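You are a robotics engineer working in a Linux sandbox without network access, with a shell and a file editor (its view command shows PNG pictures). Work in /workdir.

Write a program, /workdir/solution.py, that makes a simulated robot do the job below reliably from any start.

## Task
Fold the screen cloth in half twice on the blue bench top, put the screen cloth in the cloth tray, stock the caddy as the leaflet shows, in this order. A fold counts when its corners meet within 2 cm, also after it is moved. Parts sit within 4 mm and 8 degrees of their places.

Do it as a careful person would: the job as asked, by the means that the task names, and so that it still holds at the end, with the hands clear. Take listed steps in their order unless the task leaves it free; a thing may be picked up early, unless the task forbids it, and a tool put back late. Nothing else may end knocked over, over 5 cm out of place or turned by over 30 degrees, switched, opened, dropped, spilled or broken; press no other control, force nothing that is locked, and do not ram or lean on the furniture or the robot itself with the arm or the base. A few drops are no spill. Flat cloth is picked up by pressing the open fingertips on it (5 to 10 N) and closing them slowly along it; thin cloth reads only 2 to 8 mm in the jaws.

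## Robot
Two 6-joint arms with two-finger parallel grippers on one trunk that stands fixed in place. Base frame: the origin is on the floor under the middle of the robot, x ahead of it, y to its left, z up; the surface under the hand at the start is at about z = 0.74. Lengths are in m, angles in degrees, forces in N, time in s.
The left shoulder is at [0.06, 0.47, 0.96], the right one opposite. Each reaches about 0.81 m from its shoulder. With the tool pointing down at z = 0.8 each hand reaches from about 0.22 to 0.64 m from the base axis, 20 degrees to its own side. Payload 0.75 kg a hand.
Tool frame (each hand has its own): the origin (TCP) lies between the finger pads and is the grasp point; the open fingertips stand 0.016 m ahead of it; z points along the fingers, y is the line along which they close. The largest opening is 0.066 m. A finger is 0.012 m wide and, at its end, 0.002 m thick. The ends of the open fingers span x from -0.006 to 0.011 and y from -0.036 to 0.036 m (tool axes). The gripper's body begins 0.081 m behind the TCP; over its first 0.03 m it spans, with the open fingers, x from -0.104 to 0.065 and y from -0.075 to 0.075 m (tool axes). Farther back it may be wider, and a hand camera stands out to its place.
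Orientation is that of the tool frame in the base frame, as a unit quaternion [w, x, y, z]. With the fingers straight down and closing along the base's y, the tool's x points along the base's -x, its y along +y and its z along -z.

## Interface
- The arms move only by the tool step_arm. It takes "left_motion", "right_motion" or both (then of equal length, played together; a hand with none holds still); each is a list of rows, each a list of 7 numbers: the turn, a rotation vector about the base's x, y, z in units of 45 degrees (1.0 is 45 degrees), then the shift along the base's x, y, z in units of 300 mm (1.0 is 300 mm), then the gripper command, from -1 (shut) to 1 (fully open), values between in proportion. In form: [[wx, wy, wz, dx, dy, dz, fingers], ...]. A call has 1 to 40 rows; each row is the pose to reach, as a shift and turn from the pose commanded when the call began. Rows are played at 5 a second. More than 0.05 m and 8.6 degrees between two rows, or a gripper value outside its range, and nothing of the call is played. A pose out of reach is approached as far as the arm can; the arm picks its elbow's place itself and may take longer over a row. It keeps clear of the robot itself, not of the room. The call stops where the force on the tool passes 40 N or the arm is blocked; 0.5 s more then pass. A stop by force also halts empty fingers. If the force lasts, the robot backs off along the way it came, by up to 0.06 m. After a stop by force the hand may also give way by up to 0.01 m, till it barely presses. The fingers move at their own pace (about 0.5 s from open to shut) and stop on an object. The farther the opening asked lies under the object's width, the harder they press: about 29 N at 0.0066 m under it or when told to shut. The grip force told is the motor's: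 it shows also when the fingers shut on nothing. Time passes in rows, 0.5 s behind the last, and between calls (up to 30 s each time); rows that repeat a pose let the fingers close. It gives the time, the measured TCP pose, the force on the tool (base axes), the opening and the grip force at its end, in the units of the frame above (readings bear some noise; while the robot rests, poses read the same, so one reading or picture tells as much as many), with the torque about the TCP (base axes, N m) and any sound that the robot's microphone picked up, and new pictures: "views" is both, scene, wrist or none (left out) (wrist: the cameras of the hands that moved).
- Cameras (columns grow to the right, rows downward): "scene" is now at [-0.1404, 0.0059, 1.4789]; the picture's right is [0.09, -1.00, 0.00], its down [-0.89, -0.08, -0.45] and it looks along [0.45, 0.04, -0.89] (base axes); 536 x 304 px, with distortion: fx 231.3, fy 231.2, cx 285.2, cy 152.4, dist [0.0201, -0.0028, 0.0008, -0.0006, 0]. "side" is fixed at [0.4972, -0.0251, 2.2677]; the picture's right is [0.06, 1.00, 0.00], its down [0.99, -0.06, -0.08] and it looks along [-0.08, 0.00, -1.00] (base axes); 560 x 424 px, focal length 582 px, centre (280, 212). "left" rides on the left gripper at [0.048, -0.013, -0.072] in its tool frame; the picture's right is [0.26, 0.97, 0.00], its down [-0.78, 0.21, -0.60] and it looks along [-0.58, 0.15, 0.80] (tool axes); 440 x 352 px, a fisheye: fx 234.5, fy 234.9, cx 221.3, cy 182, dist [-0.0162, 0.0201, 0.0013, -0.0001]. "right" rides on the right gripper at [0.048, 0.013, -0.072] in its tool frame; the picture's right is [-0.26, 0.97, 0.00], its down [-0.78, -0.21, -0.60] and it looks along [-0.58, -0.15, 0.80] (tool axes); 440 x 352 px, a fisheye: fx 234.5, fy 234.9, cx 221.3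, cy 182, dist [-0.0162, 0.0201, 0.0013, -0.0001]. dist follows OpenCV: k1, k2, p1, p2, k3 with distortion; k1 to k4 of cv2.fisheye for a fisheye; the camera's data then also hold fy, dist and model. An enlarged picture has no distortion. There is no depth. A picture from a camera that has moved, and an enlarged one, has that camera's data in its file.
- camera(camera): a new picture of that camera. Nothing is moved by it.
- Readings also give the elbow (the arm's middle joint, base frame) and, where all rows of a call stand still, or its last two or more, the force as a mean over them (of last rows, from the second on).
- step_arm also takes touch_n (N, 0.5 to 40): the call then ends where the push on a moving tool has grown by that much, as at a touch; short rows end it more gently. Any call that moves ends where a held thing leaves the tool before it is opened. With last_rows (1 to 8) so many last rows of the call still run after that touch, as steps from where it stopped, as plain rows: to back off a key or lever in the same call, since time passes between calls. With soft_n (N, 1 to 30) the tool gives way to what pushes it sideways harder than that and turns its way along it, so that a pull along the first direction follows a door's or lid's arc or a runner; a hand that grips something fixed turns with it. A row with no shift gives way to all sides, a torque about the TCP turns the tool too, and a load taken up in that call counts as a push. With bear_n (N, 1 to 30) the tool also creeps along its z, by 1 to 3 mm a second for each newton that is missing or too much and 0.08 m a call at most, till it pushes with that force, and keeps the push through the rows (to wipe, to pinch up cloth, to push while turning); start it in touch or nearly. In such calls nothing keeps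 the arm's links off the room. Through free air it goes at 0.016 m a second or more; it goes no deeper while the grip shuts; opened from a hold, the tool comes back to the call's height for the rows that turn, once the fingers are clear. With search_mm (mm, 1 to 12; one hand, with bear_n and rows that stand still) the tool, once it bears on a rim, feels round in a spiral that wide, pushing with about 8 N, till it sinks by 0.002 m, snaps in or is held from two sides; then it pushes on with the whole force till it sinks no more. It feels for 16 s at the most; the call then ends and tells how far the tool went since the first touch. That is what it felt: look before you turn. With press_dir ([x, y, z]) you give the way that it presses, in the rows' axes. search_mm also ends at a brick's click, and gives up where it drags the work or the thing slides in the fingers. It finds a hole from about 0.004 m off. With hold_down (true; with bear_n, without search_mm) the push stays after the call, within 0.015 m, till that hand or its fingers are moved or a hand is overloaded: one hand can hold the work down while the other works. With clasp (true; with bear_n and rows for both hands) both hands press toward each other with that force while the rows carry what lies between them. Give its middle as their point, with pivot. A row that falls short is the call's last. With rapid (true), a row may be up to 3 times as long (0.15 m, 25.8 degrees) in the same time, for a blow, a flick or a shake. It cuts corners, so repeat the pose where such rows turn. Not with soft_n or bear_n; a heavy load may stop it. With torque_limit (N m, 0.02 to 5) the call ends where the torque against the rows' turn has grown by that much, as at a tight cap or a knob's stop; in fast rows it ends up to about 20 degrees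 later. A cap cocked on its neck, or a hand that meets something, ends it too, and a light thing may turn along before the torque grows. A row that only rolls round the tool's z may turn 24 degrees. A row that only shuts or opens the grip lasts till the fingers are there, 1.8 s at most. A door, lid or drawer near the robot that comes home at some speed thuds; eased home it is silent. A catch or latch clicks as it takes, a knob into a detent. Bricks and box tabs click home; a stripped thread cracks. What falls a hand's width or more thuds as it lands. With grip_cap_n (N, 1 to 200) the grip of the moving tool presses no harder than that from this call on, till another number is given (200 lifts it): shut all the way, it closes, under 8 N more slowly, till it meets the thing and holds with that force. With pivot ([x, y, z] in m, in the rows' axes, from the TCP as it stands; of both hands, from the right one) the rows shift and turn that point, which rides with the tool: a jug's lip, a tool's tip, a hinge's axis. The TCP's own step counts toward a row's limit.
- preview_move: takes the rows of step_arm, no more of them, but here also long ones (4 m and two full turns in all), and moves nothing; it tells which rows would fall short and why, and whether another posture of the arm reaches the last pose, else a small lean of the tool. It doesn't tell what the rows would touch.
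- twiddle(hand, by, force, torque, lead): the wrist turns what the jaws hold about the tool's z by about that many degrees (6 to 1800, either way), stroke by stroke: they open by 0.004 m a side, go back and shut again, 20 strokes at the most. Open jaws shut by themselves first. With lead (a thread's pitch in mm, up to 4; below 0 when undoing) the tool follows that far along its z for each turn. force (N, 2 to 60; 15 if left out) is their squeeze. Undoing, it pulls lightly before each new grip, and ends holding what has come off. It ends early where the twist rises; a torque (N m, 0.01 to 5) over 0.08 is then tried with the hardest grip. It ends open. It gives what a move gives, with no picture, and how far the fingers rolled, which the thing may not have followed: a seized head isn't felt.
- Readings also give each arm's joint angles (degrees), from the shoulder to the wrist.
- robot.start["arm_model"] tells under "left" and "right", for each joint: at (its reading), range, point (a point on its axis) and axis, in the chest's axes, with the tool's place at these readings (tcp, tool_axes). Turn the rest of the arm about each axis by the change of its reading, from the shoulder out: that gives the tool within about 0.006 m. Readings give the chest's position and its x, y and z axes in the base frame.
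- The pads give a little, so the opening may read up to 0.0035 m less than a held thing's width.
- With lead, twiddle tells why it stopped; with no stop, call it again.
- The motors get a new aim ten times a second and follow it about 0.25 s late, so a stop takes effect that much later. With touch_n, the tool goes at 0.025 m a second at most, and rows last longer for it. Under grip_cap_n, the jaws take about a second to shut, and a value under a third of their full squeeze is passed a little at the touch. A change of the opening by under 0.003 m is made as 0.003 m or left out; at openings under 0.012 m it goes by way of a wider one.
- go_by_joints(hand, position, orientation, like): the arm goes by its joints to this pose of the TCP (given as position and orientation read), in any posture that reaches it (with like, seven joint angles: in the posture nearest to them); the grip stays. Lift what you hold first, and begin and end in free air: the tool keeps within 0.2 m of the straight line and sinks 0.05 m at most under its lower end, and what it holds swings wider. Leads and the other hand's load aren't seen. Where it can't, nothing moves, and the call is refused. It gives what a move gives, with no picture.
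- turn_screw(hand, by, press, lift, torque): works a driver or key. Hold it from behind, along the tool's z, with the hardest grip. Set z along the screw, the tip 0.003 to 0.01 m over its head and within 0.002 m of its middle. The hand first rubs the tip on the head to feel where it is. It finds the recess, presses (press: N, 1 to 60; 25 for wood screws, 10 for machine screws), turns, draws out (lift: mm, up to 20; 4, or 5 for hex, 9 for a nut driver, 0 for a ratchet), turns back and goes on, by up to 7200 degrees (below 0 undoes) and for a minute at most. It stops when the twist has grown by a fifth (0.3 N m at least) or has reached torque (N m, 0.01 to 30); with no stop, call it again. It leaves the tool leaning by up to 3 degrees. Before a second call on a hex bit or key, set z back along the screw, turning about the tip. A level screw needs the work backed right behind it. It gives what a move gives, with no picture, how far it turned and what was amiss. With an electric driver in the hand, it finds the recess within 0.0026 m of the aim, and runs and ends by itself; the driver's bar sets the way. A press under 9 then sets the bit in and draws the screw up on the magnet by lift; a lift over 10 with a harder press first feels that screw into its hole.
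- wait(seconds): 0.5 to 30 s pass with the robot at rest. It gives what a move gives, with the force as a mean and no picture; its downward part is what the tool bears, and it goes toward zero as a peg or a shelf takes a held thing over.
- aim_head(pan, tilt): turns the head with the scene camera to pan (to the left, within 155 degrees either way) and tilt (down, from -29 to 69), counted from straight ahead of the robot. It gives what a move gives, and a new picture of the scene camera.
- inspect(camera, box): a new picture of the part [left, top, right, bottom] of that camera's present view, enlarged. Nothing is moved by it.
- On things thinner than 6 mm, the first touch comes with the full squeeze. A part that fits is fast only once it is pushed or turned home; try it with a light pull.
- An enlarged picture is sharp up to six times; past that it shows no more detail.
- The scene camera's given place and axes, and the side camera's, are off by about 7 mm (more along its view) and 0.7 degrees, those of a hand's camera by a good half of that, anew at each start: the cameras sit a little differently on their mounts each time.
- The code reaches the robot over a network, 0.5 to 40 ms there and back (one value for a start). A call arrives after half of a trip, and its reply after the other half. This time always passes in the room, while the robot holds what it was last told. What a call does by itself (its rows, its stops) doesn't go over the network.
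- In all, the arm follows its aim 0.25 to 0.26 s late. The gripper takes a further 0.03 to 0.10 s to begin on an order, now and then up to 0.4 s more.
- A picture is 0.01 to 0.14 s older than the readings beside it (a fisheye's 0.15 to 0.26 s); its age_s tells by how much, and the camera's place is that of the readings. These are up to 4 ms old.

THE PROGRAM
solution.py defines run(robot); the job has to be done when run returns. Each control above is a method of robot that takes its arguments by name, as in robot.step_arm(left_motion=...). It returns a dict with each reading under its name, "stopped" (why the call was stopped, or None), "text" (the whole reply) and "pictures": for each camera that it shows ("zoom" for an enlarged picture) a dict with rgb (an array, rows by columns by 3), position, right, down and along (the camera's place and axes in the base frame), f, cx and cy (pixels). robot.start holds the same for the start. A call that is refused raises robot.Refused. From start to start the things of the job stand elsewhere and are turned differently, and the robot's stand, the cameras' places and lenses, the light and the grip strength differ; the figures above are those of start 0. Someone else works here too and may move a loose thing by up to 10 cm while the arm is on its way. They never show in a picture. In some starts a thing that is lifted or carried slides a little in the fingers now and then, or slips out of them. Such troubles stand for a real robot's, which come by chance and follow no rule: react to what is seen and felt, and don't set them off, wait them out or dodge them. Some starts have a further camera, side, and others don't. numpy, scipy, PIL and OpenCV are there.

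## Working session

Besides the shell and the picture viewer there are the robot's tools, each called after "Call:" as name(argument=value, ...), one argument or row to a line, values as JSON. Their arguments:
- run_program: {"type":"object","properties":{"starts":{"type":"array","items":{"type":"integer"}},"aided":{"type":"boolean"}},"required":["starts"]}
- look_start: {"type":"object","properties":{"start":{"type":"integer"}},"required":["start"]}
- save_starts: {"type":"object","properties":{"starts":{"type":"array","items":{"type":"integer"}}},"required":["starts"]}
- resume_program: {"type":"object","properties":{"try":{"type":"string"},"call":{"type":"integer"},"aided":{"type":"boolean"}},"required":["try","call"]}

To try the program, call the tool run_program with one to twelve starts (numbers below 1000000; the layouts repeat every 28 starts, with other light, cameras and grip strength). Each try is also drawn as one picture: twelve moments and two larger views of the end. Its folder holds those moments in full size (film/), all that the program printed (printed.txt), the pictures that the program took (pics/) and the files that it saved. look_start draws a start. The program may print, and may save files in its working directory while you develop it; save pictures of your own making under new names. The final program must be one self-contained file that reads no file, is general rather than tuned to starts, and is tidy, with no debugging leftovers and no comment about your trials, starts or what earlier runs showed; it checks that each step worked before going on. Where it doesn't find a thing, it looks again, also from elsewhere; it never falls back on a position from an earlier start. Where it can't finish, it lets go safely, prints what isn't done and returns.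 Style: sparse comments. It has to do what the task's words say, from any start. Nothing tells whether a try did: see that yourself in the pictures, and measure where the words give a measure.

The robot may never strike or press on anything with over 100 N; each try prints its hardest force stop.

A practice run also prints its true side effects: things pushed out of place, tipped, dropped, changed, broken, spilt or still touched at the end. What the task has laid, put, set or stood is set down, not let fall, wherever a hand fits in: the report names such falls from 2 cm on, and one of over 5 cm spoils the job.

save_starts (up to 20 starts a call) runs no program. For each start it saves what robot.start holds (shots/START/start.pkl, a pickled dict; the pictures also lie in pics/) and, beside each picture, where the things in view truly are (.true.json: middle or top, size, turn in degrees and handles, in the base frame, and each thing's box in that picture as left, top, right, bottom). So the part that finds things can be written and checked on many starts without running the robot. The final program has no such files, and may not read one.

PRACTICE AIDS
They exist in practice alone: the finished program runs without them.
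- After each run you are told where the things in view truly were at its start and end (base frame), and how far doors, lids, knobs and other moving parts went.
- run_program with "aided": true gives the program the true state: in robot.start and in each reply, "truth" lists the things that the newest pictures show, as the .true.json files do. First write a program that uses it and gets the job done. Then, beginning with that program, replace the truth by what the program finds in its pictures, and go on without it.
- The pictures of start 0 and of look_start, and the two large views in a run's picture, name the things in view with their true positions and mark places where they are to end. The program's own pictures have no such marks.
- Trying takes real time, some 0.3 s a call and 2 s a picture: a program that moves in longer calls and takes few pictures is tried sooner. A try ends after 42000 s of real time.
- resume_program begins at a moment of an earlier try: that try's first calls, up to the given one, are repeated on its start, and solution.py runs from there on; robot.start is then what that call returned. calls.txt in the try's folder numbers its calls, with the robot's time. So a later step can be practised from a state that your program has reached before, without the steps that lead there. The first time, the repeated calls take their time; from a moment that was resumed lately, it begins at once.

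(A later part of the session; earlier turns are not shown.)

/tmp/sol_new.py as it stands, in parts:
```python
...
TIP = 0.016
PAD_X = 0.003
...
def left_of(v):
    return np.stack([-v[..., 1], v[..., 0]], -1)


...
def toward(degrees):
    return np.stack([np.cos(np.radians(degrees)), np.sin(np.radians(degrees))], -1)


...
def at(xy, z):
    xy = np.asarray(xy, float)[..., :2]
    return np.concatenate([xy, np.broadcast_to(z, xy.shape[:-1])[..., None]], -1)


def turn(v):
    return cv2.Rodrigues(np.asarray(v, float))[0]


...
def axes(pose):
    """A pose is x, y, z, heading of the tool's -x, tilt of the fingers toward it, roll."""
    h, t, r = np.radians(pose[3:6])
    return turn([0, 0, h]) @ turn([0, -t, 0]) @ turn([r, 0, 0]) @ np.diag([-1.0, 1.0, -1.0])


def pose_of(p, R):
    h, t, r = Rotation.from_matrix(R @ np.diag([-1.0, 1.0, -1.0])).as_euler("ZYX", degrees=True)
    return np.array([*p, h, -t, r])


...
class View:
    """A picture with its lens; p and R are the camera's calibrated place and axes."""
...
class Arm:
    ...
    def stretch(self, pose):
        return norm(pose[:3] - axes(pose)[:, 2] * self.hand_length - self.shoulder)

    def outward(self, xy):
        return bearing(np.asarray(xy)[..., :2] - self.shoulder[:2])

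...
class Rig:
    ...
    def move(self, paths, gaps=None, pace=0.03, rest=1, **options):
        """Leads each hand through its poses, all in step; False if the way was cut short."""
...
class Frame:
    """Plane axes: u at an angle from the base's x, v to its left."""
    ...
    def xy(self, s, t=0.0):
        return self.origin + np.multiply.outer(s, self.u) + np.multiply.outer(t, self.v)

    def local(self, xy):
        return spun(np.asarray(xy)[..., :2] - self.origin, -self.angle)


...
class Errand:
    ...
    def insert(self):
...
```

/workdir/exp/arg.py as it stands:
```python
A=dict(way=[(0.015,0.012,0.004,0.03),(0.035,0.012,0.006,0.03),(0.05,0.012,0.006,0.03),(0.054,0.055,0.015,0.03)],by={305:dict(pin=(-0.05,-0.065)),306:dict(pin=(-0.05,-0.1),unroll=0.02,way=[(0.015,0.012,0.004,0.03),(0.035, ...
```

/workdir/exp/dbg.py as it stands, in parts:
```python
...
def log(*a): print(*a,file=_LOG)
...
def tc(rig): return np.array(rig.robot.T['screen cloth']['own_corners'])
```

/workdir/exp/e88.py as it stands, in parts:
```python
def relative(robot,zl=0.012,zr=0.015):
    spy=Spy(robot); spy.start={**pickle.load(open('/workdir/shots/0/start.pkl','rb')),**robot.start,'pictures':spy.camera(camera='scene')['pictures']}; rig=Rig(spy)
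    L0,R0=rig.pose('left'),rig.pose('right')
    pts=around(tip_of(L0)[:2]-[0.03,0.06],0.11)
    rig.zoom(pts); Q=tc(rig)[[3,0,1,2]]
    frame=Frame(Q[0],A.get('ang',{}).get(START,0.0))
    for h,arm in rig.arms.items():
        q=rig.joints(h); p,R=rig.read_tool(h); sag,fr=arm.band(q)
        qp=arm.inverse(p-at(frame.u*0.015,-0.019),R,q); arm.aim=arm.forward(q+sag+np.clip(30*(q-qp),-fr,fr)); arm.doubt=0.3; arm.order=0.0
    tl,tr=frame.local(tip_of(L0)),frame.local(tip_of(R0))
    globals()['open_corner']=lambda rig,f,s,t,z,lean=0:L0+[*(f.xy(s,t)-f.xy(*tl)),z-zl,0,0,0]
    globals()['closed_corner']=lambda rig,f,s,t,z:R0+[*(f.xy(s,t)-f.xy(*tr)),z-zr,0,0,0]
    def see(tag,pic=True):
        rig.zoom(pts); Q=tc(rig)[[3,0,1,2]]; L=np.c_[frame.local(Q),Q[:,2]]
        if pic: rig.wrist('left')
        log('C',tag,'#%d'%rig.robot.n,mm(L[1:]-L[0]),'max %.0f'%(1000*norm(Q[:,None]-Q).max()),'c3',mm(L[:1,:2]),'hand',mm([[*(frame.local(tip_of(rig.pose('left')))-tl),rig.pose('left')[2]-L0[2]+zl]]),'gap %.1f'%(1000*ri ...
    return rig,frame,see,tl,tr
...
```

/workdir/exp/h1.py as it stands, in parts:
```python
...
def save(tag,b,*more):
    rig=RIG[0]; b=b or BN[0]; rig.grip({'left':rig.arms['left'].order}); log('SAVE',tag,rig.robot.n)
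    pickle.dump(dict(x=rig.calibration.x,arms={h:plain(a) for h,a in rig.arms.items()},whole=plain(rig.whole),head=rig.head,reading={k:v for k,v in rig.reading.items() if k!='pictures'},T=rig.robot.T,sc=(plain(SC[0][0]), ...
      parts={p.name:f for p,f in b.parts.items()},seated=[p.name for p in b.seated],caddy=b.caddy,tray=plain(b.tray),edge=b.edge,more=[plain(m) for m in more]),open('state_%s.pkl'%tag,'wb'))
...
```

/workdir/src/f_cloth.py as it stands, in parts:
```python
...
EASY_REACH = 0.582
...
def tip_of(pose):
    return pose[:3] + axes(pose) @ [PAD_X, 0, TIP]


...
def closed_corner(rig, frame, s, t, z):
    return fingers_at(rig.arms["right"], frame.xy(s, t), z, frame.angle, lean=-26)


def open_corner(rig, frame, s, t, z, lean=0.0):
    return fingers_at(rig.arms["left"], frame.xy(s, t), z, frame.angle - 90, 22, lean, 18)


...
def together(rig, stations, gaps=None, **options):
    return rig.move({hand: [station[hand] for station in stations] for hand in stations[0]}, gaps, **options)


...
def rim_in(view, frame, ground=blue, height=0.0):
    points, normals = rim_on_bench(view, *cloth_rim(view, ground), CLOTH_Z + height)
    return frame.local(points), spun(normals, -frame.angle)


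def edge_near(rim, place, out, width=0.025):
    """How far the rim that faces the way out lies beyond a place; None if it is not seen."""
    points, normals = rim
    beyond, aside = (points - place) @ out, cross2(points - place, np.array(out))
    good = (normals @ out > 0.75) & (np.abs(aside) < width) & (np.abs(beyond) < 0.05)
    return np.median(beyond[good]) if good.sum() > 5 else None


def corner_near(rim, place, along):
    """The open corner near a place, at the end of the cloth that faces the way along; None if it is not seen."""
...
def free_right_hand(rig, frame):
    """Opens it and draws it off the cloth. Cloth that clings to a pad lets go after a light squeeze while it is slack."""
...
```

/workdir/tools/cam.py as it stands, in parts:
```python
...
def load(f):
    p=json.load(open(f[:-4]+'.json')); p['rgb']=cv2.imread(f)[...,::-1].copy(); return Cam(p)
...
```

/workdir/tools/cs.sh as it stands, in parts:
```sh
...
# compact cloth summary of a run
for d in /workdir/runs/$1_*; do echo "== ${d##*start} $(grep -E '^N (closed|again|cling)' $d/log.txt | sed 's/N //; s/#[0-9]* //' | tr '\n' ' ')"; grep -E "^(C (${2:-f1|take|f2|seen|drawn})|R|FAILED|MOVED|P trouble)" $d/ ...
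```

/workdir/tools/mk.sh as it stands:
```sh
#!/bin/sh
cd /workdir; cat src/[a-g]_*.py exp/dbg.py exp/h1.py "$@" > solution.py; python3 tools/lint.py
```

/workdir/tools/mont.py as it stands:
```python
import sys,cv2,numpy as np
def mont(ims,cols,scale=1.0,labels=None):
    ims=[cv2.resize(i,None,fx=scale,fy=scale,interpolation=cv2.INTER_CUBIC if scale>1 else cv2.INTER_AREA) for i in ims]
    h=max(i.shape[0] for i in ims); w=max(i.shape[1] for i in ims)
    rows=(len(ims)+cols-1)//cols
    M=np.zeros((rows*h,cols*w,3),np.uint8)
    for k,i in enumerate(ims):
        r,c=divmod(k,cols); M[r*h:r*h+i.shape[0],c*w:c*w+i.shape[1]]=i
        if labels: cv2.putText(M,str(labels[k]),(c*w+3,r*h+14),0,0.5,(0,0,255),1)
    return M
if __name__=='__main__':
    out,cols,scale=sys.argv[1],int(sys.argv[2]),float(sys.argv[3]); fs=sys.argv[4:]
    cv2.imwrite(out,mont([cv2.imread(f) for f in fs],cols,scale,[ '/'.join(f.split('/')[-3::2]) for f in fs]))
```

View /tmp/z.png

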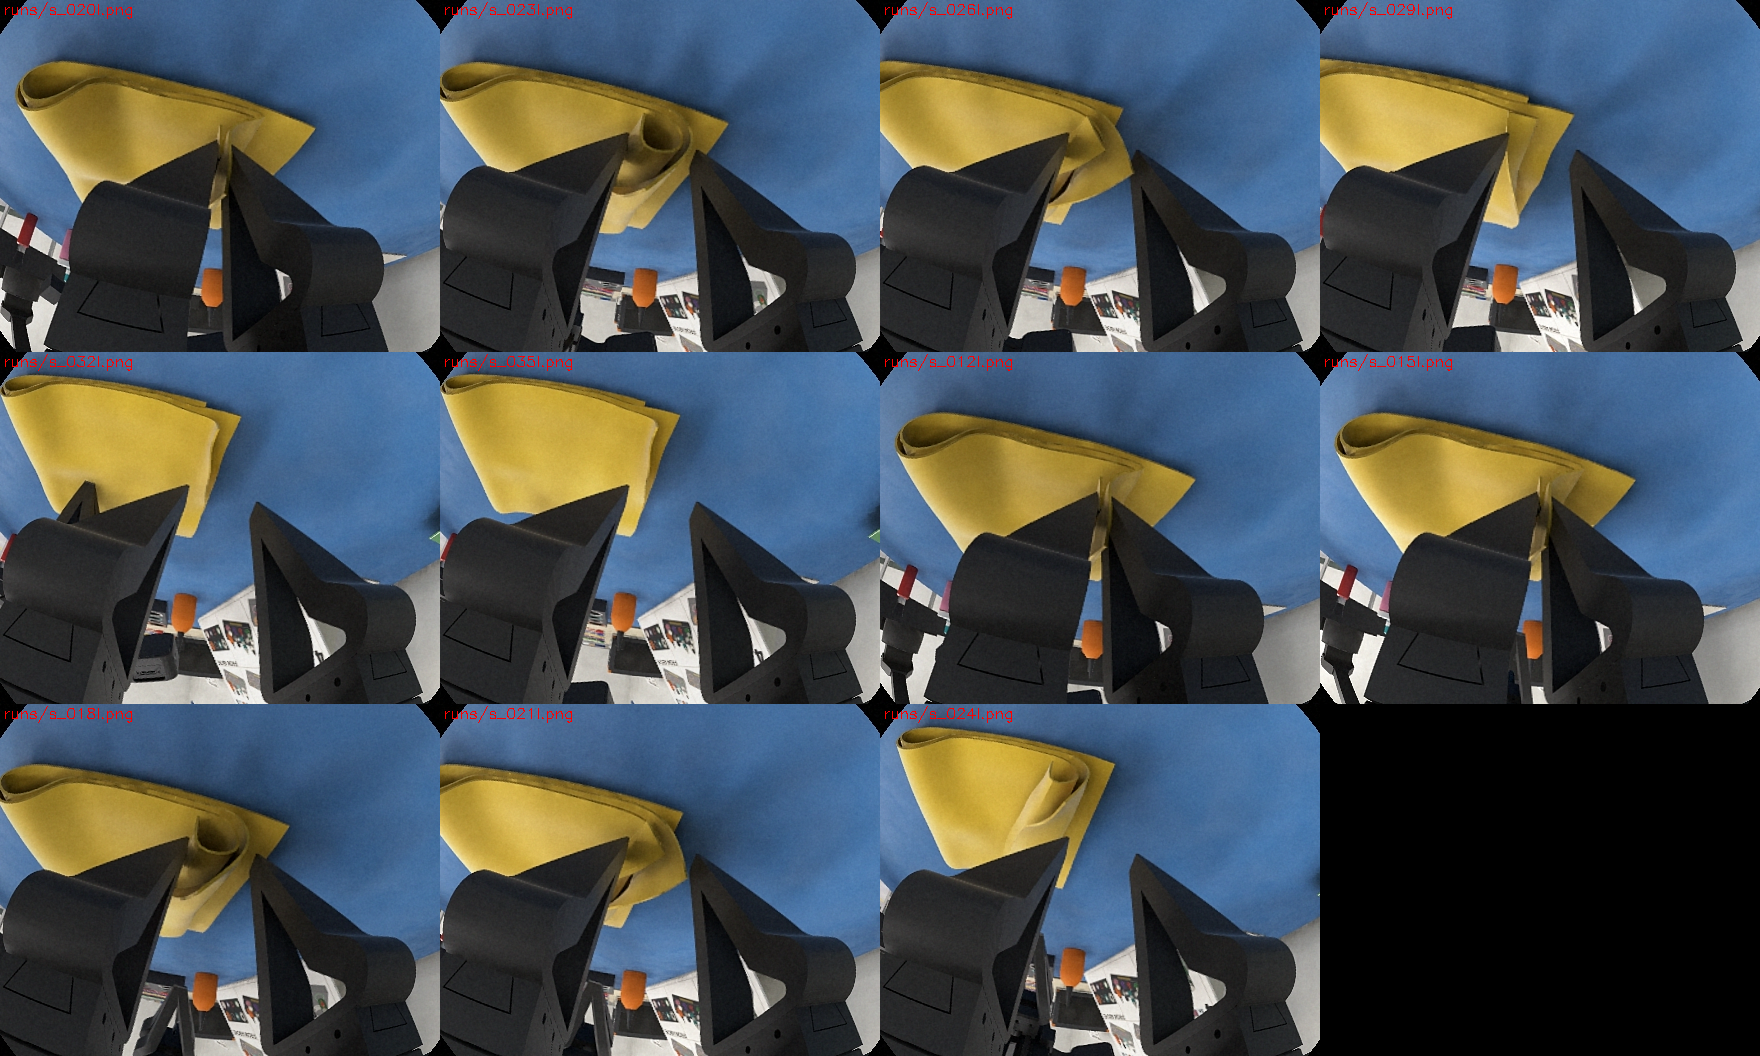

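```bash
cd /workdir; cat tools/ost.py | head -30; grep -n "def cloth_rim" -A22 src/c_see.py; grep -n "def rim_on_bench" -A10 src/c_see.py
```

```text
"""offline: load(run,start,tag) -> namespace g, rig, bench, more"""
import glob,os,types,sys
def load(run,start,tag='strip',extra=''):
    os.makedirs('/tmp/o_start%d'%start,exist_ok=True); os.chdir('/tmp/o_start%d'%start)
    src=''.join(open(f).read() for f in sorted(glob.glob('/workdir/src/[a-g]_*.py'))+['/workdir/exp/dbg.py','/workdir/exp/h1.py'])+extra
    g={'__name__':'x'}; exec(compile(src,'sol','exec'),g); g['FROM']=run
    r=g['restore'](types.SimpleNamespace(start={},Refused=Exception),tag); os.chdir('/workdir')
    return (types.SimpleNamespace(**g),g)+tuple(r)
45:def cloth_rim(view, ground=blue):
46-    """Pixels where the cloth borders on what it lies on, and their outward directions."""
47-    rgb = blur(view.rgb, 0.8)
48-    contours = cv2.findContours(yellow(rgb).astype(np.uint8), cv2.RETR_EXTERNAL, cv2.CHAIN_APPROX_NONE)[0]
49-    if not contours:
50-        return np.zeros((0, 2)), np.zeros((0, 2))
51-    least = max(map(cv2.contourArea, contours)) / 12
52-    rims = [gaussian_filter1d(c[:, 0].astype(float), 1.5, axis=0, mode="wrap") for c in contours if cv2.contourArea(c) >= least]
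53-    rim = np.vstack(rims)
54-    out = left_of(unit(np.vstack([np.roll(r, -3, 0) - np.roll(r, 3, 0) for r in rims])))
55-    steps = np.arange(-4, 4.1, 0.25)
56-    across = sample(rgb[..., 0] - rgb[..., 2], rim[:, None] + out[:, None] * steps[:, None])
57-    inner, outer = across[:, :4].mean(1, keepdims=True), across[:, -4:].mean(1, keepdims=True)
58-    share = np.clip((across - outer) / np.maximum(inner - outer, 1), 0, 1).mean(1)
59-    good = (sample(ground(rgb).astype(np.float32), rim + 4 * out) > 0.9) & view.shows(rim, 6)
60-    return (rim + out * (8.25 * share - 4.125)[:, None])[good], out[good]
61-
62-
63-def rim_on_bench(view, pixels, out, z=CLOTH_Z):
64-    points = view.ground(pixels, z)
65-    normals = left_of(unit(view.ground(pixels + left_of(out), z) - points))
66-    return points, normals * np.sign((normals * (view.ground(pixels + out, z) - points)).sum(1))[:, None]
67-
63:def rim_on_bench(view, pixels, out, z=CLOTH_Z):
64-    points = view.ground(pixels, z)
65-    normals = left_of(unit(view.ground(pixels + left_of(out), z) - points))
66-    return points, normals * np.sign((normals * (view.ground(pixels + out, z) - points)).sum(1))[:, None]
67-
68-
69-def match_rim(rig, view, scene):
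70-    """Ties a hand camera to the scene camera by the cloth's rim; False if they do not agree."""
71-    calibration = rig.calibration
72-    scene_pixels, scene_out = cloth_rim(scene)
73-    pixels, out = cloth_rim(view)
```

```bash
cd /workdir && cat > tools/crease.py <<'EOF'
import sys,re,glob,pickle,numpy as np,cv2
sys.path.insert(0,'/workdir/tools'); import ost; from mont import mont
P=lambda l:[np.array(p.split(),float) for p in re.findall(r'\(([^)]*)\)',l)]
rows=[];ims=[];lab=[]
for r in sys.argv[1:]:
  for d in sorted(glob.glob(f'/workdir/runs/{r}_start*')):
    L=open(d+'/log.txt').read().split('\n'); g=lambda k:[l for l in L if l.startswith(k)]
    if not(g('C take') and g('C held') and g('C first')): continue
    S,G,rig,b,frame,near=ost.load(r,int(d.split('start')[-1]))
    def crease(l):
        n=int(re.search(r'#(\d+)',l)[1])+1; k=pickle.load(open(d+'/k_%03dz.pkl'%n,'rb')); v=S.View.__new__(S.View); v.__dict__.update(k['view']); v.rgb=v.rgb.astype(np.float32)
        rim=S.rim_in(v,frame,height=0.008)
        return v,np.array([np.nan if x is None else -x*1000 for x in [S.edge_near(rim,np.array([0,t]),-S.U,0.015) for t in (0.04,-0.04)]])
    h=g('C held')[-1]; H=P(h); T=P(g('C first')[0]); v,c=crease(h); _,c0=crease(g('C far')[-1]); _,c2=crease(g('C f2')[-1])
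    gap=float(g('C take')[-1].split(')')[-1].split()[0]); f1=P(g('C f1')[0]); mid=(f1[2][0]+f1[3][0])/2
    ln=lambda p:p[0]+max(0,p[2]-6)**2/30
    rows.append([gap,*(c0-mid),*(c-mid),*(c2-mid),ln(T[1]),ln(T[2])])
    print(r,d[-3:],np.round(rows[-1],1),T[1],T[2])
np.save('/tmp/cr.npy',rows)
EOF
python3 tools/crease.py 238 241 278 279 291 292 297 300
```

```text
238 430 [  7.5 -10.5  -9.   18.6   9.   11.    9.2  12.5   8.3] [12.  5. 10.] [ 5.  0. 16.]
238 431 [  4.3 -20.5 -18.4   8.2   7.6   8.1   5.9   7.6   4.3] [ 6.  4. 13.] [ 1.  2. 16.]
238 459 [  4.8 -15.4  -8.5   3.1   2.3   4.3   2.2   5.6  -1.3] [ 4.  7. 13.] [-4.  4. 15.]
238 460 [ 3.6 -4.1 -2.2 11.2 12.6 11.  12.4 11.1  9.7] [ 9.  3. 14.] [ 7.  3. 15.]
238 463 [ 2.7 -2.5 -2.1 10.3 11.   9.7  9.4  8.   5.7] [8. 1. 5.] [ 3.  1. 15.]
238 466 [  4.  -19.9  -6.8   8.4  12.    6.5   9.8   5.2   0.7] [ 4.  9. 12.] [-2.  6. 15.]
238 467 [  4.4 -20.6 -16.9   8.4   8.5   8.5   8.5  11.8   7.7] [11.  7. 11.] [ 5.  5. 15.]
238 468 [ 2.9 -5.4 -5.5 13.2 10.4 10.8 10.4 12.   7.1] [12.  7.  3.] [ 5.  1. 14.]
238 469 [  2.9 -13.8 -10.   11.2  12.5  11.   11.1  10.    5. ] [10.  8.  3.] [ 1.  3. 17.]
238 470 [ 4.3 -7.8 -4.8 16.6  9.6  9.5  9.9 11.6  9.3] [10.  9. 13.] [ 6.  7. 16.]
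238 471 [   7.8  -15.    -4.3   13.    12.4   11.6   11.5    8.3 -134.3] [ 5. -1. 16.] [-137.  -48.   15.]
238 472 [  7.6 -17.8  -9.8   9.5  10.2   9.3   7.7   7.5   2.7] [ 7.  3. 10.] [-0.  2. 15.]
241 474 [  2.5 -19.1 -18.7  18.   11.    8.6   1.6   1.  -13.9] [1. 5. 3.] [-14.   0.   8.]
241 475 [ 5.8 -5.6 -4.5 18.7 10.4 11.  10.9 12.1  8.7] [10.  5. 14.] [ 6.  3. 15.]
241 476 [ 2.8 -6.1 -3.4 14.  13.6 10.  12.4  9.   1.5] [9. 4. 3.] [ 1.  3. 10.]
241 477 [  2.6  -5.5  -2.8   9.7  12.   -0.9   6.5  -4.2 -14.9] [-5. 11. 11.] [-15.   3.   8.]
241 478 [  3.  -11.9 -11.4   8.8   7.    5.9   3.3   6.    2.7] [6. 3. 3.] [-0.  1. 15.]
241 479 [ 4.7 -5.  -3.7 21.2 12.4 10.7 11.5 10.2  6.7] [ 9.  1. 12.] [ 4. -5. 15.]
241 480 [  3.1 -11.4  -9.4   8.4   5.3   7.7   2.7  11.    8. ] [11.  0.  7.] [ 4. -7. 17.]
241 481 [  7.5 -11.  -14.4  11.4   5.8   7.4   1.8   8.2   5.3] [ 7. -0. 12.] [ 2. -3. 16.]
241 482 [ 4.  -5.8 -6.7 10.3 10.7  9.5 10.3  8.1  4.7] [ 6.  6. 14.] [ 2. -2. 15.]
241 483 [  3.6 -16.4  -9.5  12.2   7.9   9.5   8.4  13.    2.8] [13.  8.  6.] [ 2.  9. 11.]
241 484 [  3.1 -10.   -6.9   7.4   6.6   5.6   3.    3.1  -5.5] [ 1. 10. 14.] [-6.  1. 10.]
278 430 [  3.9 -12.8 -11.3  10.4  10.3  10.3  10.5  10.8   4.8] [ 6.  1. 18.] [ 0. -7. 18.]
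278 463 [  3.6 -11.8  -6.7   7.3   9.4   7.1   8.9  14.3   5.7] [14.  9.  9.] [ 3.  4. 15.]
278 474 [ 4.6 -4.4 -4.2 17.4 11.7 10.9 10.6 11.   9.5] [ 7. -2. 17.] [ 3. -7. 20.]
278 477 [  4.3 -16.1  -9.7   9.3  10.5   8.6   9.5  13.1   5. ] [11.  2. 14.] [ 1. -6. 17.]
278 480 [  4.7 -12.   -9.    7.6   6.7   7.9   6.7   7.1   5. ] [ 5.  4. 14.] [ 1.  0. 17.]
278 484 [  4.2 -17.  -10.9  11.1  11.2  11.5  11.2  12.7   9. ] [10.  2. 15.] [ 5. -4. 17.]
278 498 [  3.  -13.7 -10.5   9.4   9.7   6.6   5.7   8.    2.7] [ 8. -0.  3.] [-0. -2. 15.]
278 504 [  5.1 -11.   -9.   19.3  12.2  15.8  11.9  12.3   7.5] [ 9. -4. 16.] [ 1. -8. 20.]
278 506 [ 2.5 -5.1 -5.9  9.7  8.8  9.4  8.5 15.1 -4.5] [13.  2. 14.] [-13.  -6.  22.]
278 511 [ 4.3 -6.2 -5.5  7.8  7.5  7.8  6.1 10.2  3.7] [ 9.  3. 12.] [ 1. -0. 15.]
278 513 [ 2.5 -3.3 -1.3 13.1 13.2 12.  13.3 16.  12.3] [16.  2.  0.] [12. -6.  9.]
278 519 [ 7.1 -6.5 -4.6 21.6 12.1 13.1 12.6 12.3  8.7] [12.  2.  9.] [ 6. -2. 15.]
279 521 [ 4.2 -5.8 -4.9  9.4 10.3  8.6  9.9  9.8  6.3] [ 9.  8. 11.] [ 3.  2. 16.]
279 522 [  4.6 -17.  -10.6   9.9  10.   10.3  10.6  10.7   8.3] [ 8.  0. 15.] [ 5. -3. 16.]
279 523 [  3.1 -11.   -7.7   1.7  -1.    1.9  -1.3  15.    5.3] [15. -3.  6.] [ 2. -4. 16.]
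279 524 [ 5.6 -2.3 -2.3 26.1 12.5 14.3 11.9 13.5  8.5] [13.  6. 10.] [ 2.  2. 20.]
279 525 [ 4.6 -7.  -6.2  6.7  8.4  6.3  7.4  5.8 -1.3] [ 5. 10. 11.] [-4.  8. 15.]
279 526 [ 4.1 -6.7 -6.7  6.7  5.6  9.4  6.9 18.6 13.6] [17.  1. 13.] [12. -3. 13.]
279 527 [  3.8 -11.9  -7.   10.5  13.1  10.4  12.6  13.3  -3.4] [10.  7. 16.] [-9.  4. 19.]
279 528 [  5.  -15.9 -12.6   5.2   5.3   5.1   3.5   6.8   3.7] [ 6.  0. 11.] [ 1. -2. 15.]
279 530 [ 4.1 -9.  -8.1  6.4  6.7  6.4  7.  11.8  4.3] [11.  6. 11.] [ 1.  4. 16.]
279 531 [ 7.7 -4.1 -2.4 10.5 11.3 10.4 11.1 11.3  4.7] [11.  1.  9.] [ 2.  1. 15.]
279 532 [  3.  -18.3  -6.2  10.5  11.4   8.9   9.2  13.    2.2] [13.  4.  3.] [ 1.  1. 12.]
279 533 [ 4.2 -8.5 -7.3  5.2  5.8  4.9  4.8  7.8  0.7] [ 7.  3. 11.] [-2.  0. 15.]
291 480 [  5.  -18.4 -11.7  10.6  10.3  11.1  10.9  11.2   7.3] [10.  4. 12.] [ 4.  1. 16.]
291 506 [  2.3  -4.3  -5.3  12.2   7.9   0.8  -3.9  -2.  -10. ] [-2.  3.  6.] [-10.   6.   6.]
291 511 [ 4.3 -6.3 -6.  13.3 12.   9.9  9.6 10.6  6. ] [ 9.  2. 13.] [ 2. -3. 17.]
291 513 [ 2.8 -3.  -2.9 18.5 11.9 13.1 11.   8.   9.6] [8. 0. 2.] [ 8. -3. 13.]
291 519 [ 4.6 -3.1 -3.1 13.9 11.6 11.7 10.8 10.   7.6] [ 6.  1. 17.] [ 2.  0. 19.]
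291 523 [  4.8 -19.2 -16.2   9.6  10.7   9.6   9.   10.1   6.3] [ 8.  5. 14.] [ 3. -1. 16.]
291 524 [ 3.4 -3.2 -2.9 18.2 10.5 12.6 10.7 26.  -5.5] [26. -2.  4.] [-14.   3.  22.]
291 525 [  7.6 -19.8 -17.8   7.3   6.2   6.5   4.    6.5   3.3] [ 6.  2. 10.] [ 0.  0. 16.]
291 528 [  4.9 -18.6 -15.   10.3   9.5  10.2   8.4  10.8   6.1] [10.  4. 11.] [ 4. -4. 14.]
291 530 [  4.1 -13.9  -9.8  11.5  10.4  11.6  10.6  14.8  11.3] [14.  2. 11.] [ 8.  0. 16.]
291 537 [ 2.7 -4.2 -5.4 15.2 10.1 11.1  9.4 17.  10.8] [ 17. -13.   6.] [ 6. -9. 18.]
291 539 [  5.6 -15.3 -13.   19.4   8.1  10.1   8.2  11.5   5.7] [11.  9. 10.] [ 3.  6. 15.]
292 511 [ 4.  -4.4 -4.  16.9 10.4 10.3 10.5 13.2  8.3] [12.  3. 12.] [ 5.  2. 16.]
292 524 [ 2.4 -2.1 -1.1 14.1 13.4 12.7 12.2  5.   3. ] [5. 6. 1.] [3. 7. 3.]
292 537 [  7.  -16.4  -8.6   8.6  10.2   7.1   7.    4.5  -0.3] [ 4.  8. 10.] [-3.  3. 15.]
292 539 [ 4.2 -5.3 -5.6 16.5 11.1 10.6 10.3 12.6  8.7] [11.  1. 13.] [ 6. -2. 15.]
292 546 [  2.9 -10.3  -5.9  19.8  20.2  20.9  20.5  28.   26.3] [28. 14.  2.] [23. 10. 16.]
292 547 [  4.3 -17.2 -12.4  12.4  13.3  12.1  13.2  14.6  10.3] [13.  2. 13.] [ 7. -2. 16.]
292 548 [  2.9 -10.9  -8.6  11.   10.1  10.6   8.2  10.    3.3] [10.  1.  2.] [ 0. -1. 16.]
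292 549 [  8.3 -14.  -13.3  10.8   9.2   8.1   5.1   5.1   0.1] [ 5. 10.  8.] [-2. 10. 14.]
292 550 [  4.9 -18.1 -12.9  10.4   9.2  10.8   8.3   9.8   5.7] [ 9.  0. 11.] [ 3. -2. 15.]
292 551 [  3.9 -14.8 -10.2   2.5   5.9   2.3   5.1   3.7  -9.9] [ 1. 14. 15.] [-12.  12.  14.]
292 553 [ 2.9 -2.  -0.8 10.3 12.7  9.4 10.4  8.   3. ] [8. 4. 3.] [-1. -1. 17.]
292 554 [ 4.3 -3.8 -1.7 19.3 12.7 11.9 13.2 15.1  8.3] [13.  3. 14.] [ 5.  2. 16.]
297 506 [ 5.1 -5.7 -4.9 21.1 10.7 11.  11.5  9.8  6.1] [ 9.  7. 11.] [ 4.  5. 14.]
297 532 [  4.9 -14.7 -10.7  11.3  11.6  10.9  11.8  12.8   6.7] [12.  2. 11.] [ 4. -2. 15.]
297 551 [ 7.8 -7.8 -8.  12.9 11.4 11.8 11.1 12.8  7.3] [12.  1. 11.] [ 4.  0. 16.]
297 552 [ 7.4 -9.4 -8.8 11.5  9.9 11.1  9.6 10.5  3.7] [10.  4. 10.] [ 1.  3. 15.]
297 555 [  4.2 -16.  -13.2  10.8  11.7  10.8  11.4   9.7   3.3] [ 7.  6. 15.] [ 0.  0. 16.]
297 556 [  4.3 -11.4  -6.5  11.7  11.5  11.6  11.4  10.8   4.3] [10.  5. 11.] [ 1.  0. 16.]
297 558 [ 7.  -6.3 -4.8 20.1 14.5 10.7 13.  12.3  9.7] [12.  0.  9.] [ 7. -5. 15.]
297 559 [  3.8 -16.4 -12.   10.4   9.5  10.5   9.3  10.6   8.3] [ 9.  5. 13.] [ 5.  2. 16.]
297 560 [  4.8 -14.  -10.5  10.9  12.   11.1  11.9  14.3  11.6] [11.  4. 16.] [ 6.  0. 19.]
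297 561 [ 4.2 -5.  -5.5 12.5 10.6 11.1  9.7 10.   7.6] [ 6. -1. 17.] [ 2. -3. 19.]
297 563 [ 4.4 -4.3 -4.9 22.9  9.8 12.2  9.7 15.6 10.3] [14.  1. 13.] [ 7.  0. 16.]
297 564 [ 4.3 -9.1 -7.2 10.2 10.  12.8 10.3 15.2  9.3] [14.  1. 12.] [ 6.  0. 16.]
300 575 [ 5.  -4.1 -0.8 22.2 13.4 12.5 13.6 11.6 10.7] [10.  5. 13.] [ 8. -4. 15.]
300 577 [ 5.4 -2.9 -1.3 12.9 12.8 11.7 11.   8.2  6.3] [ 7. -0. 12.] [ 3. -2. 16.]
300 579 [  5.  -14.5  -9.9   9.8  10.    9.8   8.3  10.2   7.7] [ 9. -0. 12.] [ 5. -6. 15.]
300 587 [ 7.2 -4.4 -4.  17.6 10.6 10.8 11.1 11.6  1.5] [10.  4. 13.] [-5.  4. 20.]
```

```bash
cd /workdir && cat > /tmp/c597.py <<'EOF'
import sys,re,glob,pickle,numpy as np,cv2,json
sys.path.insert(0,'/workdir/tools'); import ost
S,G,*_=ost.load('300',587)
def pic(f):
    p=json.load(open(f[:-4]+'.json')); p['rgb']=cv2.imread(f)[...,::-1].copy(); return S.View(p,'scene')
v=pic('runs/301_start597/pics/068_zoom.png'); frame=S.Frame([.42,.085],-3)
rim=S.rim_in(v,frame); near,far=(S.corner_near(rim,[w*.15,.07],w*S.U) for w in (-1,1)); print(near,far)
for f in sorted(glob.glob('runs/304_*/k_*z.pkl')):
    k=pickle.load(open(f,'rb')); w=S.View.__new__(S.View); w.__dict__.update(k['view']); w.rgb=w.rgb.astype(np.float32)
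    r=S.rim_in(w,frame,height=.008)
    print(f[-9:],[None if x is None else round((-x-(near[0]+far[0])/2)*1000,1) for x in [S.edge_near(r,np.array([0,t]),-S.U,0.015) for t in (0.04,0,-0.04)]])
EOF
python3 /tmp/c597.py; python3 tools/mont.py /tmp/z.png 3 1.0 runs/304_*/s_003z.png $(for s in 297_start563 297_start558; do n=$(grep "C held" runs/$s/log.txt | sed 's/.*#\([0-9]*\) .*/\1/'); printf "runs/$s/s_%03dz.png " $((n+1)); done)
```

```text
[-0.1559  0.0743] [0.1485 0.0757]
_002z.pkl [np.float64(23.2), np.float64(18.8), np.float64(13.1)]
_003z.pkl [np.float64(23.4), np.float64(18.8), np.float64(13.1)]
_008z.pkl [np.float64(18.5), np.float64(12.2), np.float64(8.5)]
_010z.pkl [np.float64(14.5), np.float64(10.8), np.float64(8.3)]
_013z.pkl [np.float64(13.7), np.float64(10.4), np.float64(8.3)]
_016z.pkl [np.float64(13.8), np.float64(10.4), np.float64(8.3)]
_019z.pkl [np.float64(14.0), np.float64(10.6), np.float64(8.3)]
_022z.pkl [np.float64(14.0), np.float64(10.5), np.float64(8.3)]
_025z.pkl [np.float64(14.0), np.float64(10.5), np.float64(8.3)]
```

View /tmp/z.png

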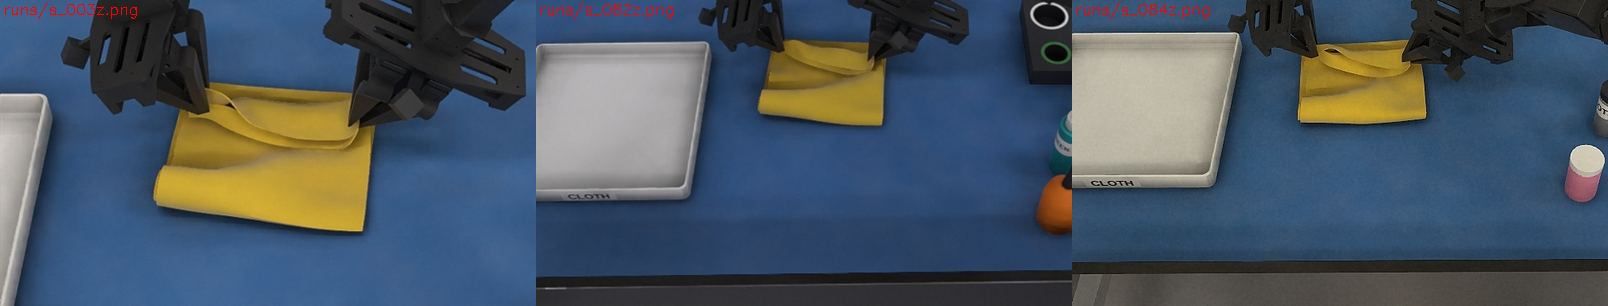

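```bash
cd /workdir && python3 - <<'EOF'
s=open('exp/e88.py').read()
s=s[:s.index('def run')]
s=s.replace("lambda rig,f,s,t,z,lean=0:L0+[*(f.xy(s,t)-f.xy(*tl)),z-zl,0,0,0]","lambda rig,f,s,t,z,lean=0:pitched(L0+[*(f.xy(s,t)-f.xy(*tl)),z-zl,0,0,0],f,lean)")
s=s.replace("lambda rig,f,s,t,z:R0+[*(f.xy(s,t)-f.xy(*tr)),z-zr,0,0,0]","lambda rig,f,s,t,z,lean=0:reached(rig.arms['right'],pitched(R0+[*(f.xy(s,t)-f.xy(*tr)),z-zr,0,0,0],f,lean))")
s=s.replace("-[0.03,0.06],0.11)","-[0.03-0.08*(zl>0.05),0.06],0.11)")
s+='''
def pitched(pose,f,a):
    R=turn(at(f.v*np.radians(a),0))@axes(pose); return pose_of(tip_of(pose)-R@[PAD_X,0,TIP],R)
def reached(arm,pose):
    for a in np.arange(0,40,1.5):
        R=turn(at(left_of(-toward(arm.outward(pose)))*np.radians(a),0))@axes(pose); p=pose_of(tip_of(pose)-R@[PAD_X,0,TIP],R)
        if arm.stretch(p)<EASY_REACH: break
    return p
def run(robot):
    A.update(A.get('by',{}).get(int(os.getcwd().split('/')[-1][:3]),{})); log({k:v for k,v in A.items() if k!='by'})
    rig,frame,see,tl,tr=relative(robot,0.072,0.072)
    Q=frame.local(tc(rig)[[3,0,1,2]]); d=Q[0]-Q[2]+[-0.032,-0.003]; s,t=tl+d; t2=tr[1]+d[1]; log('d',d,tl-tr)
    see('far',A.get('film',0))
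    stations=[{'left':open_corner(rig,frame,s+a/1e3,t+A.get('tv',0)*(z>20),z/1e3,l),'right':closed_corner(rig,frame,s+b/1e3,t2,zr/1e3)} for a,z,l,b,zr in A['arc']]
    if A.get('film'):
        for x in stations: together(rig,[x],pace=0.012); see('arc')
    else: together(rig,stations,pace=0.012)
    l=A['arc'][-1][2]
    rig.move({"left": open_corner(rig, frame, s, t, 0.012,l)}, pace=0.004)
    see('held')
    free_right_hand(rig,frame)
    for ahead,z,pace,gap in A['way']:
        rig.move({"left": open_corner(rig, frame, s + ahead, t, z)}, {"left": gap}, pace=pace, grip_cap_n=200)
    see('s')
'''
open('exp/e89.py','w').write(s)
EOF
echo "A=dict(arc=[(-48,62,0,-60,62),(-18,34,0,-30,34),(-3,15,0,-15,15)],way=[(0.015,0.012,0.004,0.03),(0.048,0.012,0.006,0.03),(0.052,0.055,0.015,0.03)],by={307:dict(film=1)})" > exp/arg.py; tools/mk.sh exp/e89.py exp/arg.py
```

```text
(no output)
```

Call:
resume_program(
  try="301_start597",
  call=71,
  aided=true,
)

```text
start 597: the program ran to its end; ended at 143 s after 25 calls; force stops 0; side effects: none; picture: runs/307_start597/film.png
truly, at the start (base frame, m): screen cloth middle [0.484, 0.059, 0.741], its own corners [[0.342, 0.216, 0.741], [0.327, -0.082, 0.741], [0.625, -0.092, 0.742], [0.638, 0.196, 0.741]], 100% lying open; blue bench top top [0.585, 0.025, 0.74], turned -90.0 degrees; cloth tray inside top [0.435, 0.36, 0.744], turned -90.0 degrees; cleaning caddy middle [0.507, -0.409, 0.754], turned -89.0 degrees; solvent bottle middle [0.352, -0.357, 0.793], turned -1.0 degrees; screen spray middle [0.339, -0.222, 0.794], turned 50.0 degrees; finger cot tube middle [0.291, -0.343, 0.775], turned -10.0 degrees; air blower middle [0.602, -0.226, 0.794], turned 103.0 degrees; swab tube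 middle [0.274, -0.485, 0.783], turned -42.0 degrees; lens brush middle [0.284, -0.113, 0.78], turned 97.0 degrees; inspection torch middle [0.351, -0.512, 0.782], turned 6.0 degrees; sticker tub middle [0.36, -0.142, 0.769], turned -89.0 degrees; leaflet middle [0.771, -0.227, 0.873], turned -97.0 degrees; cloth tray middle [0.435, 0.36, 0.752], turned -90.0 degrees
truly, at the end (base frame, m): screen cloth middle [0.508, 0.086, 0.744], its own corners [[0.572, 0.154, 0.743], [0.595, 0.15, 0.741], [0.58, 0.148, 0.76], [0.568, 0.149, 0.741]], 28% lying open; blue bench top top [0.585, 0.025, 0.74], turned -90.0 degrees; cloth tray inside top [0.435, 0.36, 0.744], turned -90.0 degrees; cleaning caddy middle [0.507, -0.409, 0.754], turned -89.0 degrees; solvent bottle middle [0.352, -0.357, 0.793], turned -1.0 degrees; screen spray middle [0.339, -0.222, 0.794], turned 50.0 degrees; finger cot tube middle [0.291, -0.343, 0.775], turned -10.0 degrees; air blower middle [0.602, -0.226, 0.794], turned 103.0 degrees; swab tube middle [0.274, -0.485, 0.783], turned -42.0 degrees; lens brush middle [0.284, -0.113, 0.78], turned 97.0 degrees; inspection torch middle [0.351, -0.512, 0.782], turned 6.0 degrees; sticker tub middle [0.36, -0.142, 0.769], turned -89.0 degrees; cloth tray middle [0.435, 0.36, 0.752], turned -90.0 degrees; pack of surface wipes middle [0.855, 0.225, 0.766], turned -93.0 degrees; leaflet middle [0.771, -0.227, 0.873], turned -97.0 degrees; box of nitrile gloves middle [0.845, 0.495, 0.773], turned -88.0 degrees
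```

```bash
cd /workdir; cat runs/307_*/log.txt; rm -f /tmp/z.png; python3 tools/mont.py /tmp/z.png 6 0.75 runs/307_*/s_*l.png $(ls runs/307_*/s_*z.png | tail -6)
```

```text
{'arc': [(-48, 62, 0, -60, 62), (-18, 34, 0, -30, 34), (-3, 15, 0, -15, 15)], 'way': [(0.015, 0.012, 0.004, 0.03), (0.048, 0.012, 0.006, 0.03), (0.052, 0.055, 0.015, 0.03)], 'film': 1}
d [ 0.069 -0.006] [0.0118 0.106 ]
C far #4 (4 5 2) (-101 3 100) (-102 4 68) max 144 c3 (0 0) hand (0 0 72) gap 3.0
C arc #7 (4 4 2) (-81 -1 89) (-83 0 58) max 122 c3 (0 0) hand (19 -4 62) gap 3.0
C arc #10 (4 4 2) (-52 -2 61) (-53 -2 29) max 82 c3 (0 0) hand (49 -5 33) gap 3.0
C arc #13 (4 4 2) (-35 -2 43) (-37 -2 11) max 57 c3 (0 0) hand (65 -5 16) gap 3.0
C held #16 (4 4 2) (-32 -3 41) (-33 -2 9) max 54 c3 (0 0) hand (69 -6 13) gap 3.0
N cling #20 0.0 0.0
C s #25 (4 5 2) (27 1 0) (12 -1 19) max 27 c3 (0 0) hand (121 -5 55) gap 30.0
```

View /tmp/z.png

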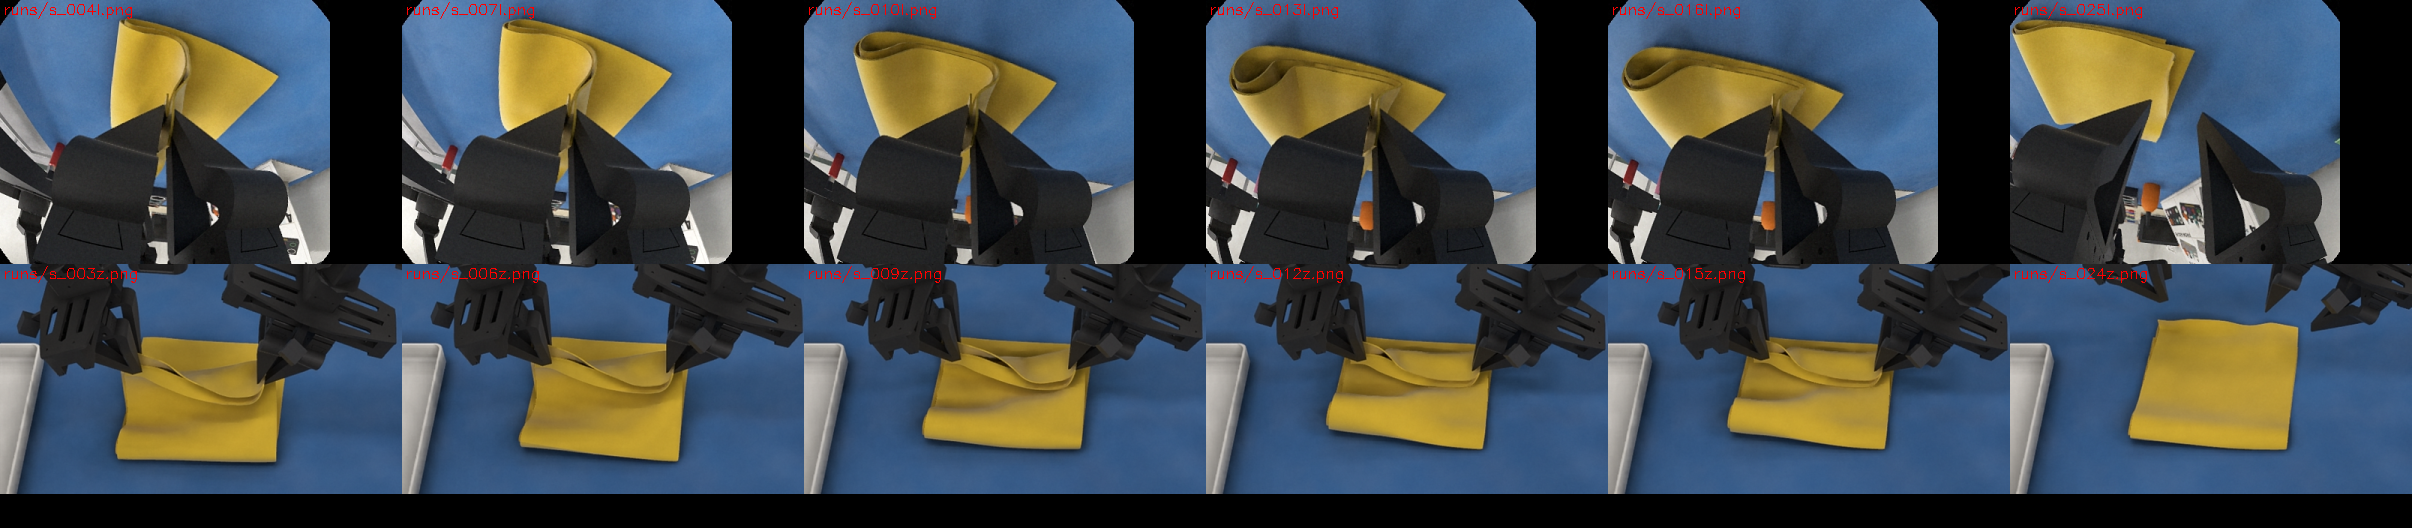

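```bash
cd /workdir && sed -i "s/t2=tr\[1\]+d\[1\];/t2=tr[1]+d[1]-A.get('wide',0);/" exp/e89.py && echo "A=dict(arc=[(-48,62,0,-60,62),(-18,34,0,-30,34),(-3,15,0,-15,15)],way=[(0.015,0.012,0.004,0.03),(0.048,0.012,0.006,0.03),(0.052,0.055,0.015,0.03)],by={308:dict(arc=[(-48,62,20,-60,62),(-18,34,16,-30,34),(-3,15,12,-15,15)]),309:dict(wide=0.006),310:dict(arc=[(-48,62,0,-72,62),(-18,34,0,-48,34),(-3,15,0,-33,15)])})" > exp/arg.py; tools/mk.sh exp/e89.py exp/arg.py
```

```text
(no output)
```

Call:
resume_program(
  try="301_start597",
  call=71,
  aided=true,
)

```text
start 597: the program ran to its end; ended at 142 s after 16 calls; force stops 0; side effects: none; picture: runs/308_start597/film.png
truly, at the start (base frame, m): screen cloth middle [0.484, 0.059, 0.741], its own corners [[0.342, 0.216, 0.741], [0.327, -0.082, 0.741], [0.625, -0.092, 0.742], [0.638, 0.196, 0.741]], 100% lying open; blue bench top top [0.585, 0.025, 0.74], turned -90.0 degrees; cloth tray inside top [0.435, 0.36, 0.744], turned -90.0 degrees; cleaning caddy middle [0.507, -0.409, 0.754], turned -89.0 degrees; solvent bottle middle [0.352, -0.357, 0.793], turned -1.0 degrees; screen spray middle [0.339, -0.222, 0.794], turned 50.0 degrees; finger cot tube middle [0.291, -0.343, 0.775], turned -10.0 degrees; air blower middle [0.602, -0.226, 0.794], turned 103.0 degrees; swab tube middle [0.274, -0.485, 0.783], turned -42.0 degrees; lens brush middle [0.284, -0.113, 0.78], turned 97.0 degrees; inspection torch middle [0.351, -0.512, 0.782], turned 6.0 degrees; sticker tub middle [0.36, -0.142, 0.769], turned -89.0 degrees; leaflet middle [0.771, -0.227, 0.873], turned -97.0 degrees; cloth tray middle [0.435, 0.36, 0.752], turned -90.0 degrees
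truly, at the end (base frame, m): screen cloth middle [0.509, 0.087, 0.744], its own corners [[0.576, 0.153, 0.743], [0.592, 0.153, 0.741], [0.574, 0.149, 0.761], [0.568, 0.149, 0.741]], 28% lying open; blue bench top top [0.585, 0.025, 0.74], turned -90.0 degrees; cloth tray inside top [0.435, 0.36, 0.744], turned -90.0 degrees; cleaning caddy middle [0.507, -0.409, 0.754], turned -89.0 degrees; solvent bottle middle [0.352, -0.357, 0.793], turned -1.0 degrees; screen spray middle [0.339, -0.222, 0.794], turned 50.0 degrees; finger cot tube middle [0.291, -0.343, 0.775], turned -10.0 degrees; air blower middle [0.602, -0.226, 0.794], turned 103.0 degrees; swab tube middle [0.274, -0.485, 0.783], turned -42.0 degrees; lens brush middle [0.284, -0.113, 0.78], turned 97.0 degrees; inspection torch middle [0.351, -0.512, 0.782], turned 6.0 degrees; sticker tub middle [0.36, -0.142, 0.769], turned -89.0 degrees; cloth tray middle [0.435, 0.36, 0.752], turned -90.0 degrees; pack of surface wipes middle [0.855, 0.225, 0.766], turned -93.0 degrees; leaflet middle [0.771, -0.227, 0.873], turned -97.0 degrees; box of nitrile gloves middle [0.845, 0.495, 0.773], turned -88.0 degrees
```

Call:
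resume_program(
  try="301_start597",
  call=71,
  aided=true,
)

```text
start 597: the program ran to its end; ended at 141 s after 16 calls; force stops 0; side effects: none; picture: runs/309_start597/film.png
truly, at the start (base frame, m): screen cloth middle [0.484, 0.059, 0.741], its own corners [[0.342, 0.216, 0.741], [0.327, -0.082, 0.741], [0.625, -0.092, 0.742], [0.638, 0.196, 0.741]], 100% lying open; blue bench top top [0.585, 0.025, 0.74], turned -90.0 degrees; cloth tray inside top [0.435, 0.36, 0.744], turned -90.0 degrees; cleaning caddy middle [0.507, -0.409, 0.754], turned -89.0 degrees; solvent bottle middle [0.352, -0.357, 0.793], turned -1.0 degrees; screen spray middle [0.339, -0.222, 0.794], turned 50.0 degrees; finger cot tube middle [0.291, -0.343, 0.775], turned -10.0 degrees; air blower middle [0.602, -0.226, 0.794], turned 103.0 degrees; swab tube middle [0.274, -0.485, 0.783], turned -42.0 degrees; lens brush middle [0.284, -0.113, 0.78], turned 97.0 degrees; inspection torch middle [0.351, -0.512, 0.782], turned 6.0 degrees; sticker tub middle [0.36, -0.142, 0.769], turned -89.0 degrees; leaflet middle [0.771, -0.227, 0.873], turned -97.0 degrees; cloth tray middle [0.435, 0.36, 0.752], turned -90.0 degrees
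truly, at the end (base frame, m): screen cloth middle [0.509, 0.085, 0.744], its own corners [[0.572, 0.154, 0.743], [0.597, 0.146, 0.741], [0.583, 0.144, 0.759], [0.568, 0.149, 0.741]], 28% lying open; blue bench top top [0.585, 0.025, 0.74], turned -90.0 degrees; cloth tray inside top [0.435, 0.36, 0.744], turned -90.0 degrees; cleaning caddy middle [0.507, -0.409, 0.754], turned -89.0 degrees; solvent bottle middle [0.352, -0.357, 0.793], turned -1.0 degrees; screen spray middle [0.339, -0.222, 0.794], turned 50.0 degrees; finger cot tube middle [0.291, -0.343, 0.775], turned -10.0 degrees; air blower middle [0.602, -0.226, 0.794], turned 103.0 degrees; swab tube middle [0.274, -0.485, 0.783], turned -42.0 degrees; lens brush middle [0.284, -0.113, 0.78], turned 97.0 degrees; inspection torch middle [0.351, -0.512, 0.782], turned 6.0 degrees; sticker tub middle [0.36, -0.142, 0.769], turned -89.0 degrees; cloth tray middle [0.435, 0.36, 0.752], turned -90.0 degrees; pack of surface wipes middle [0.855, 0.225, 0.766], turned -93.0 degrees; leaflet middle [0.771, -0.227, 0.873], turned -97.0 degrees; box of nitrile gloves middle [0.845, 0.495, 0.773], turned -88.0 degrees
```

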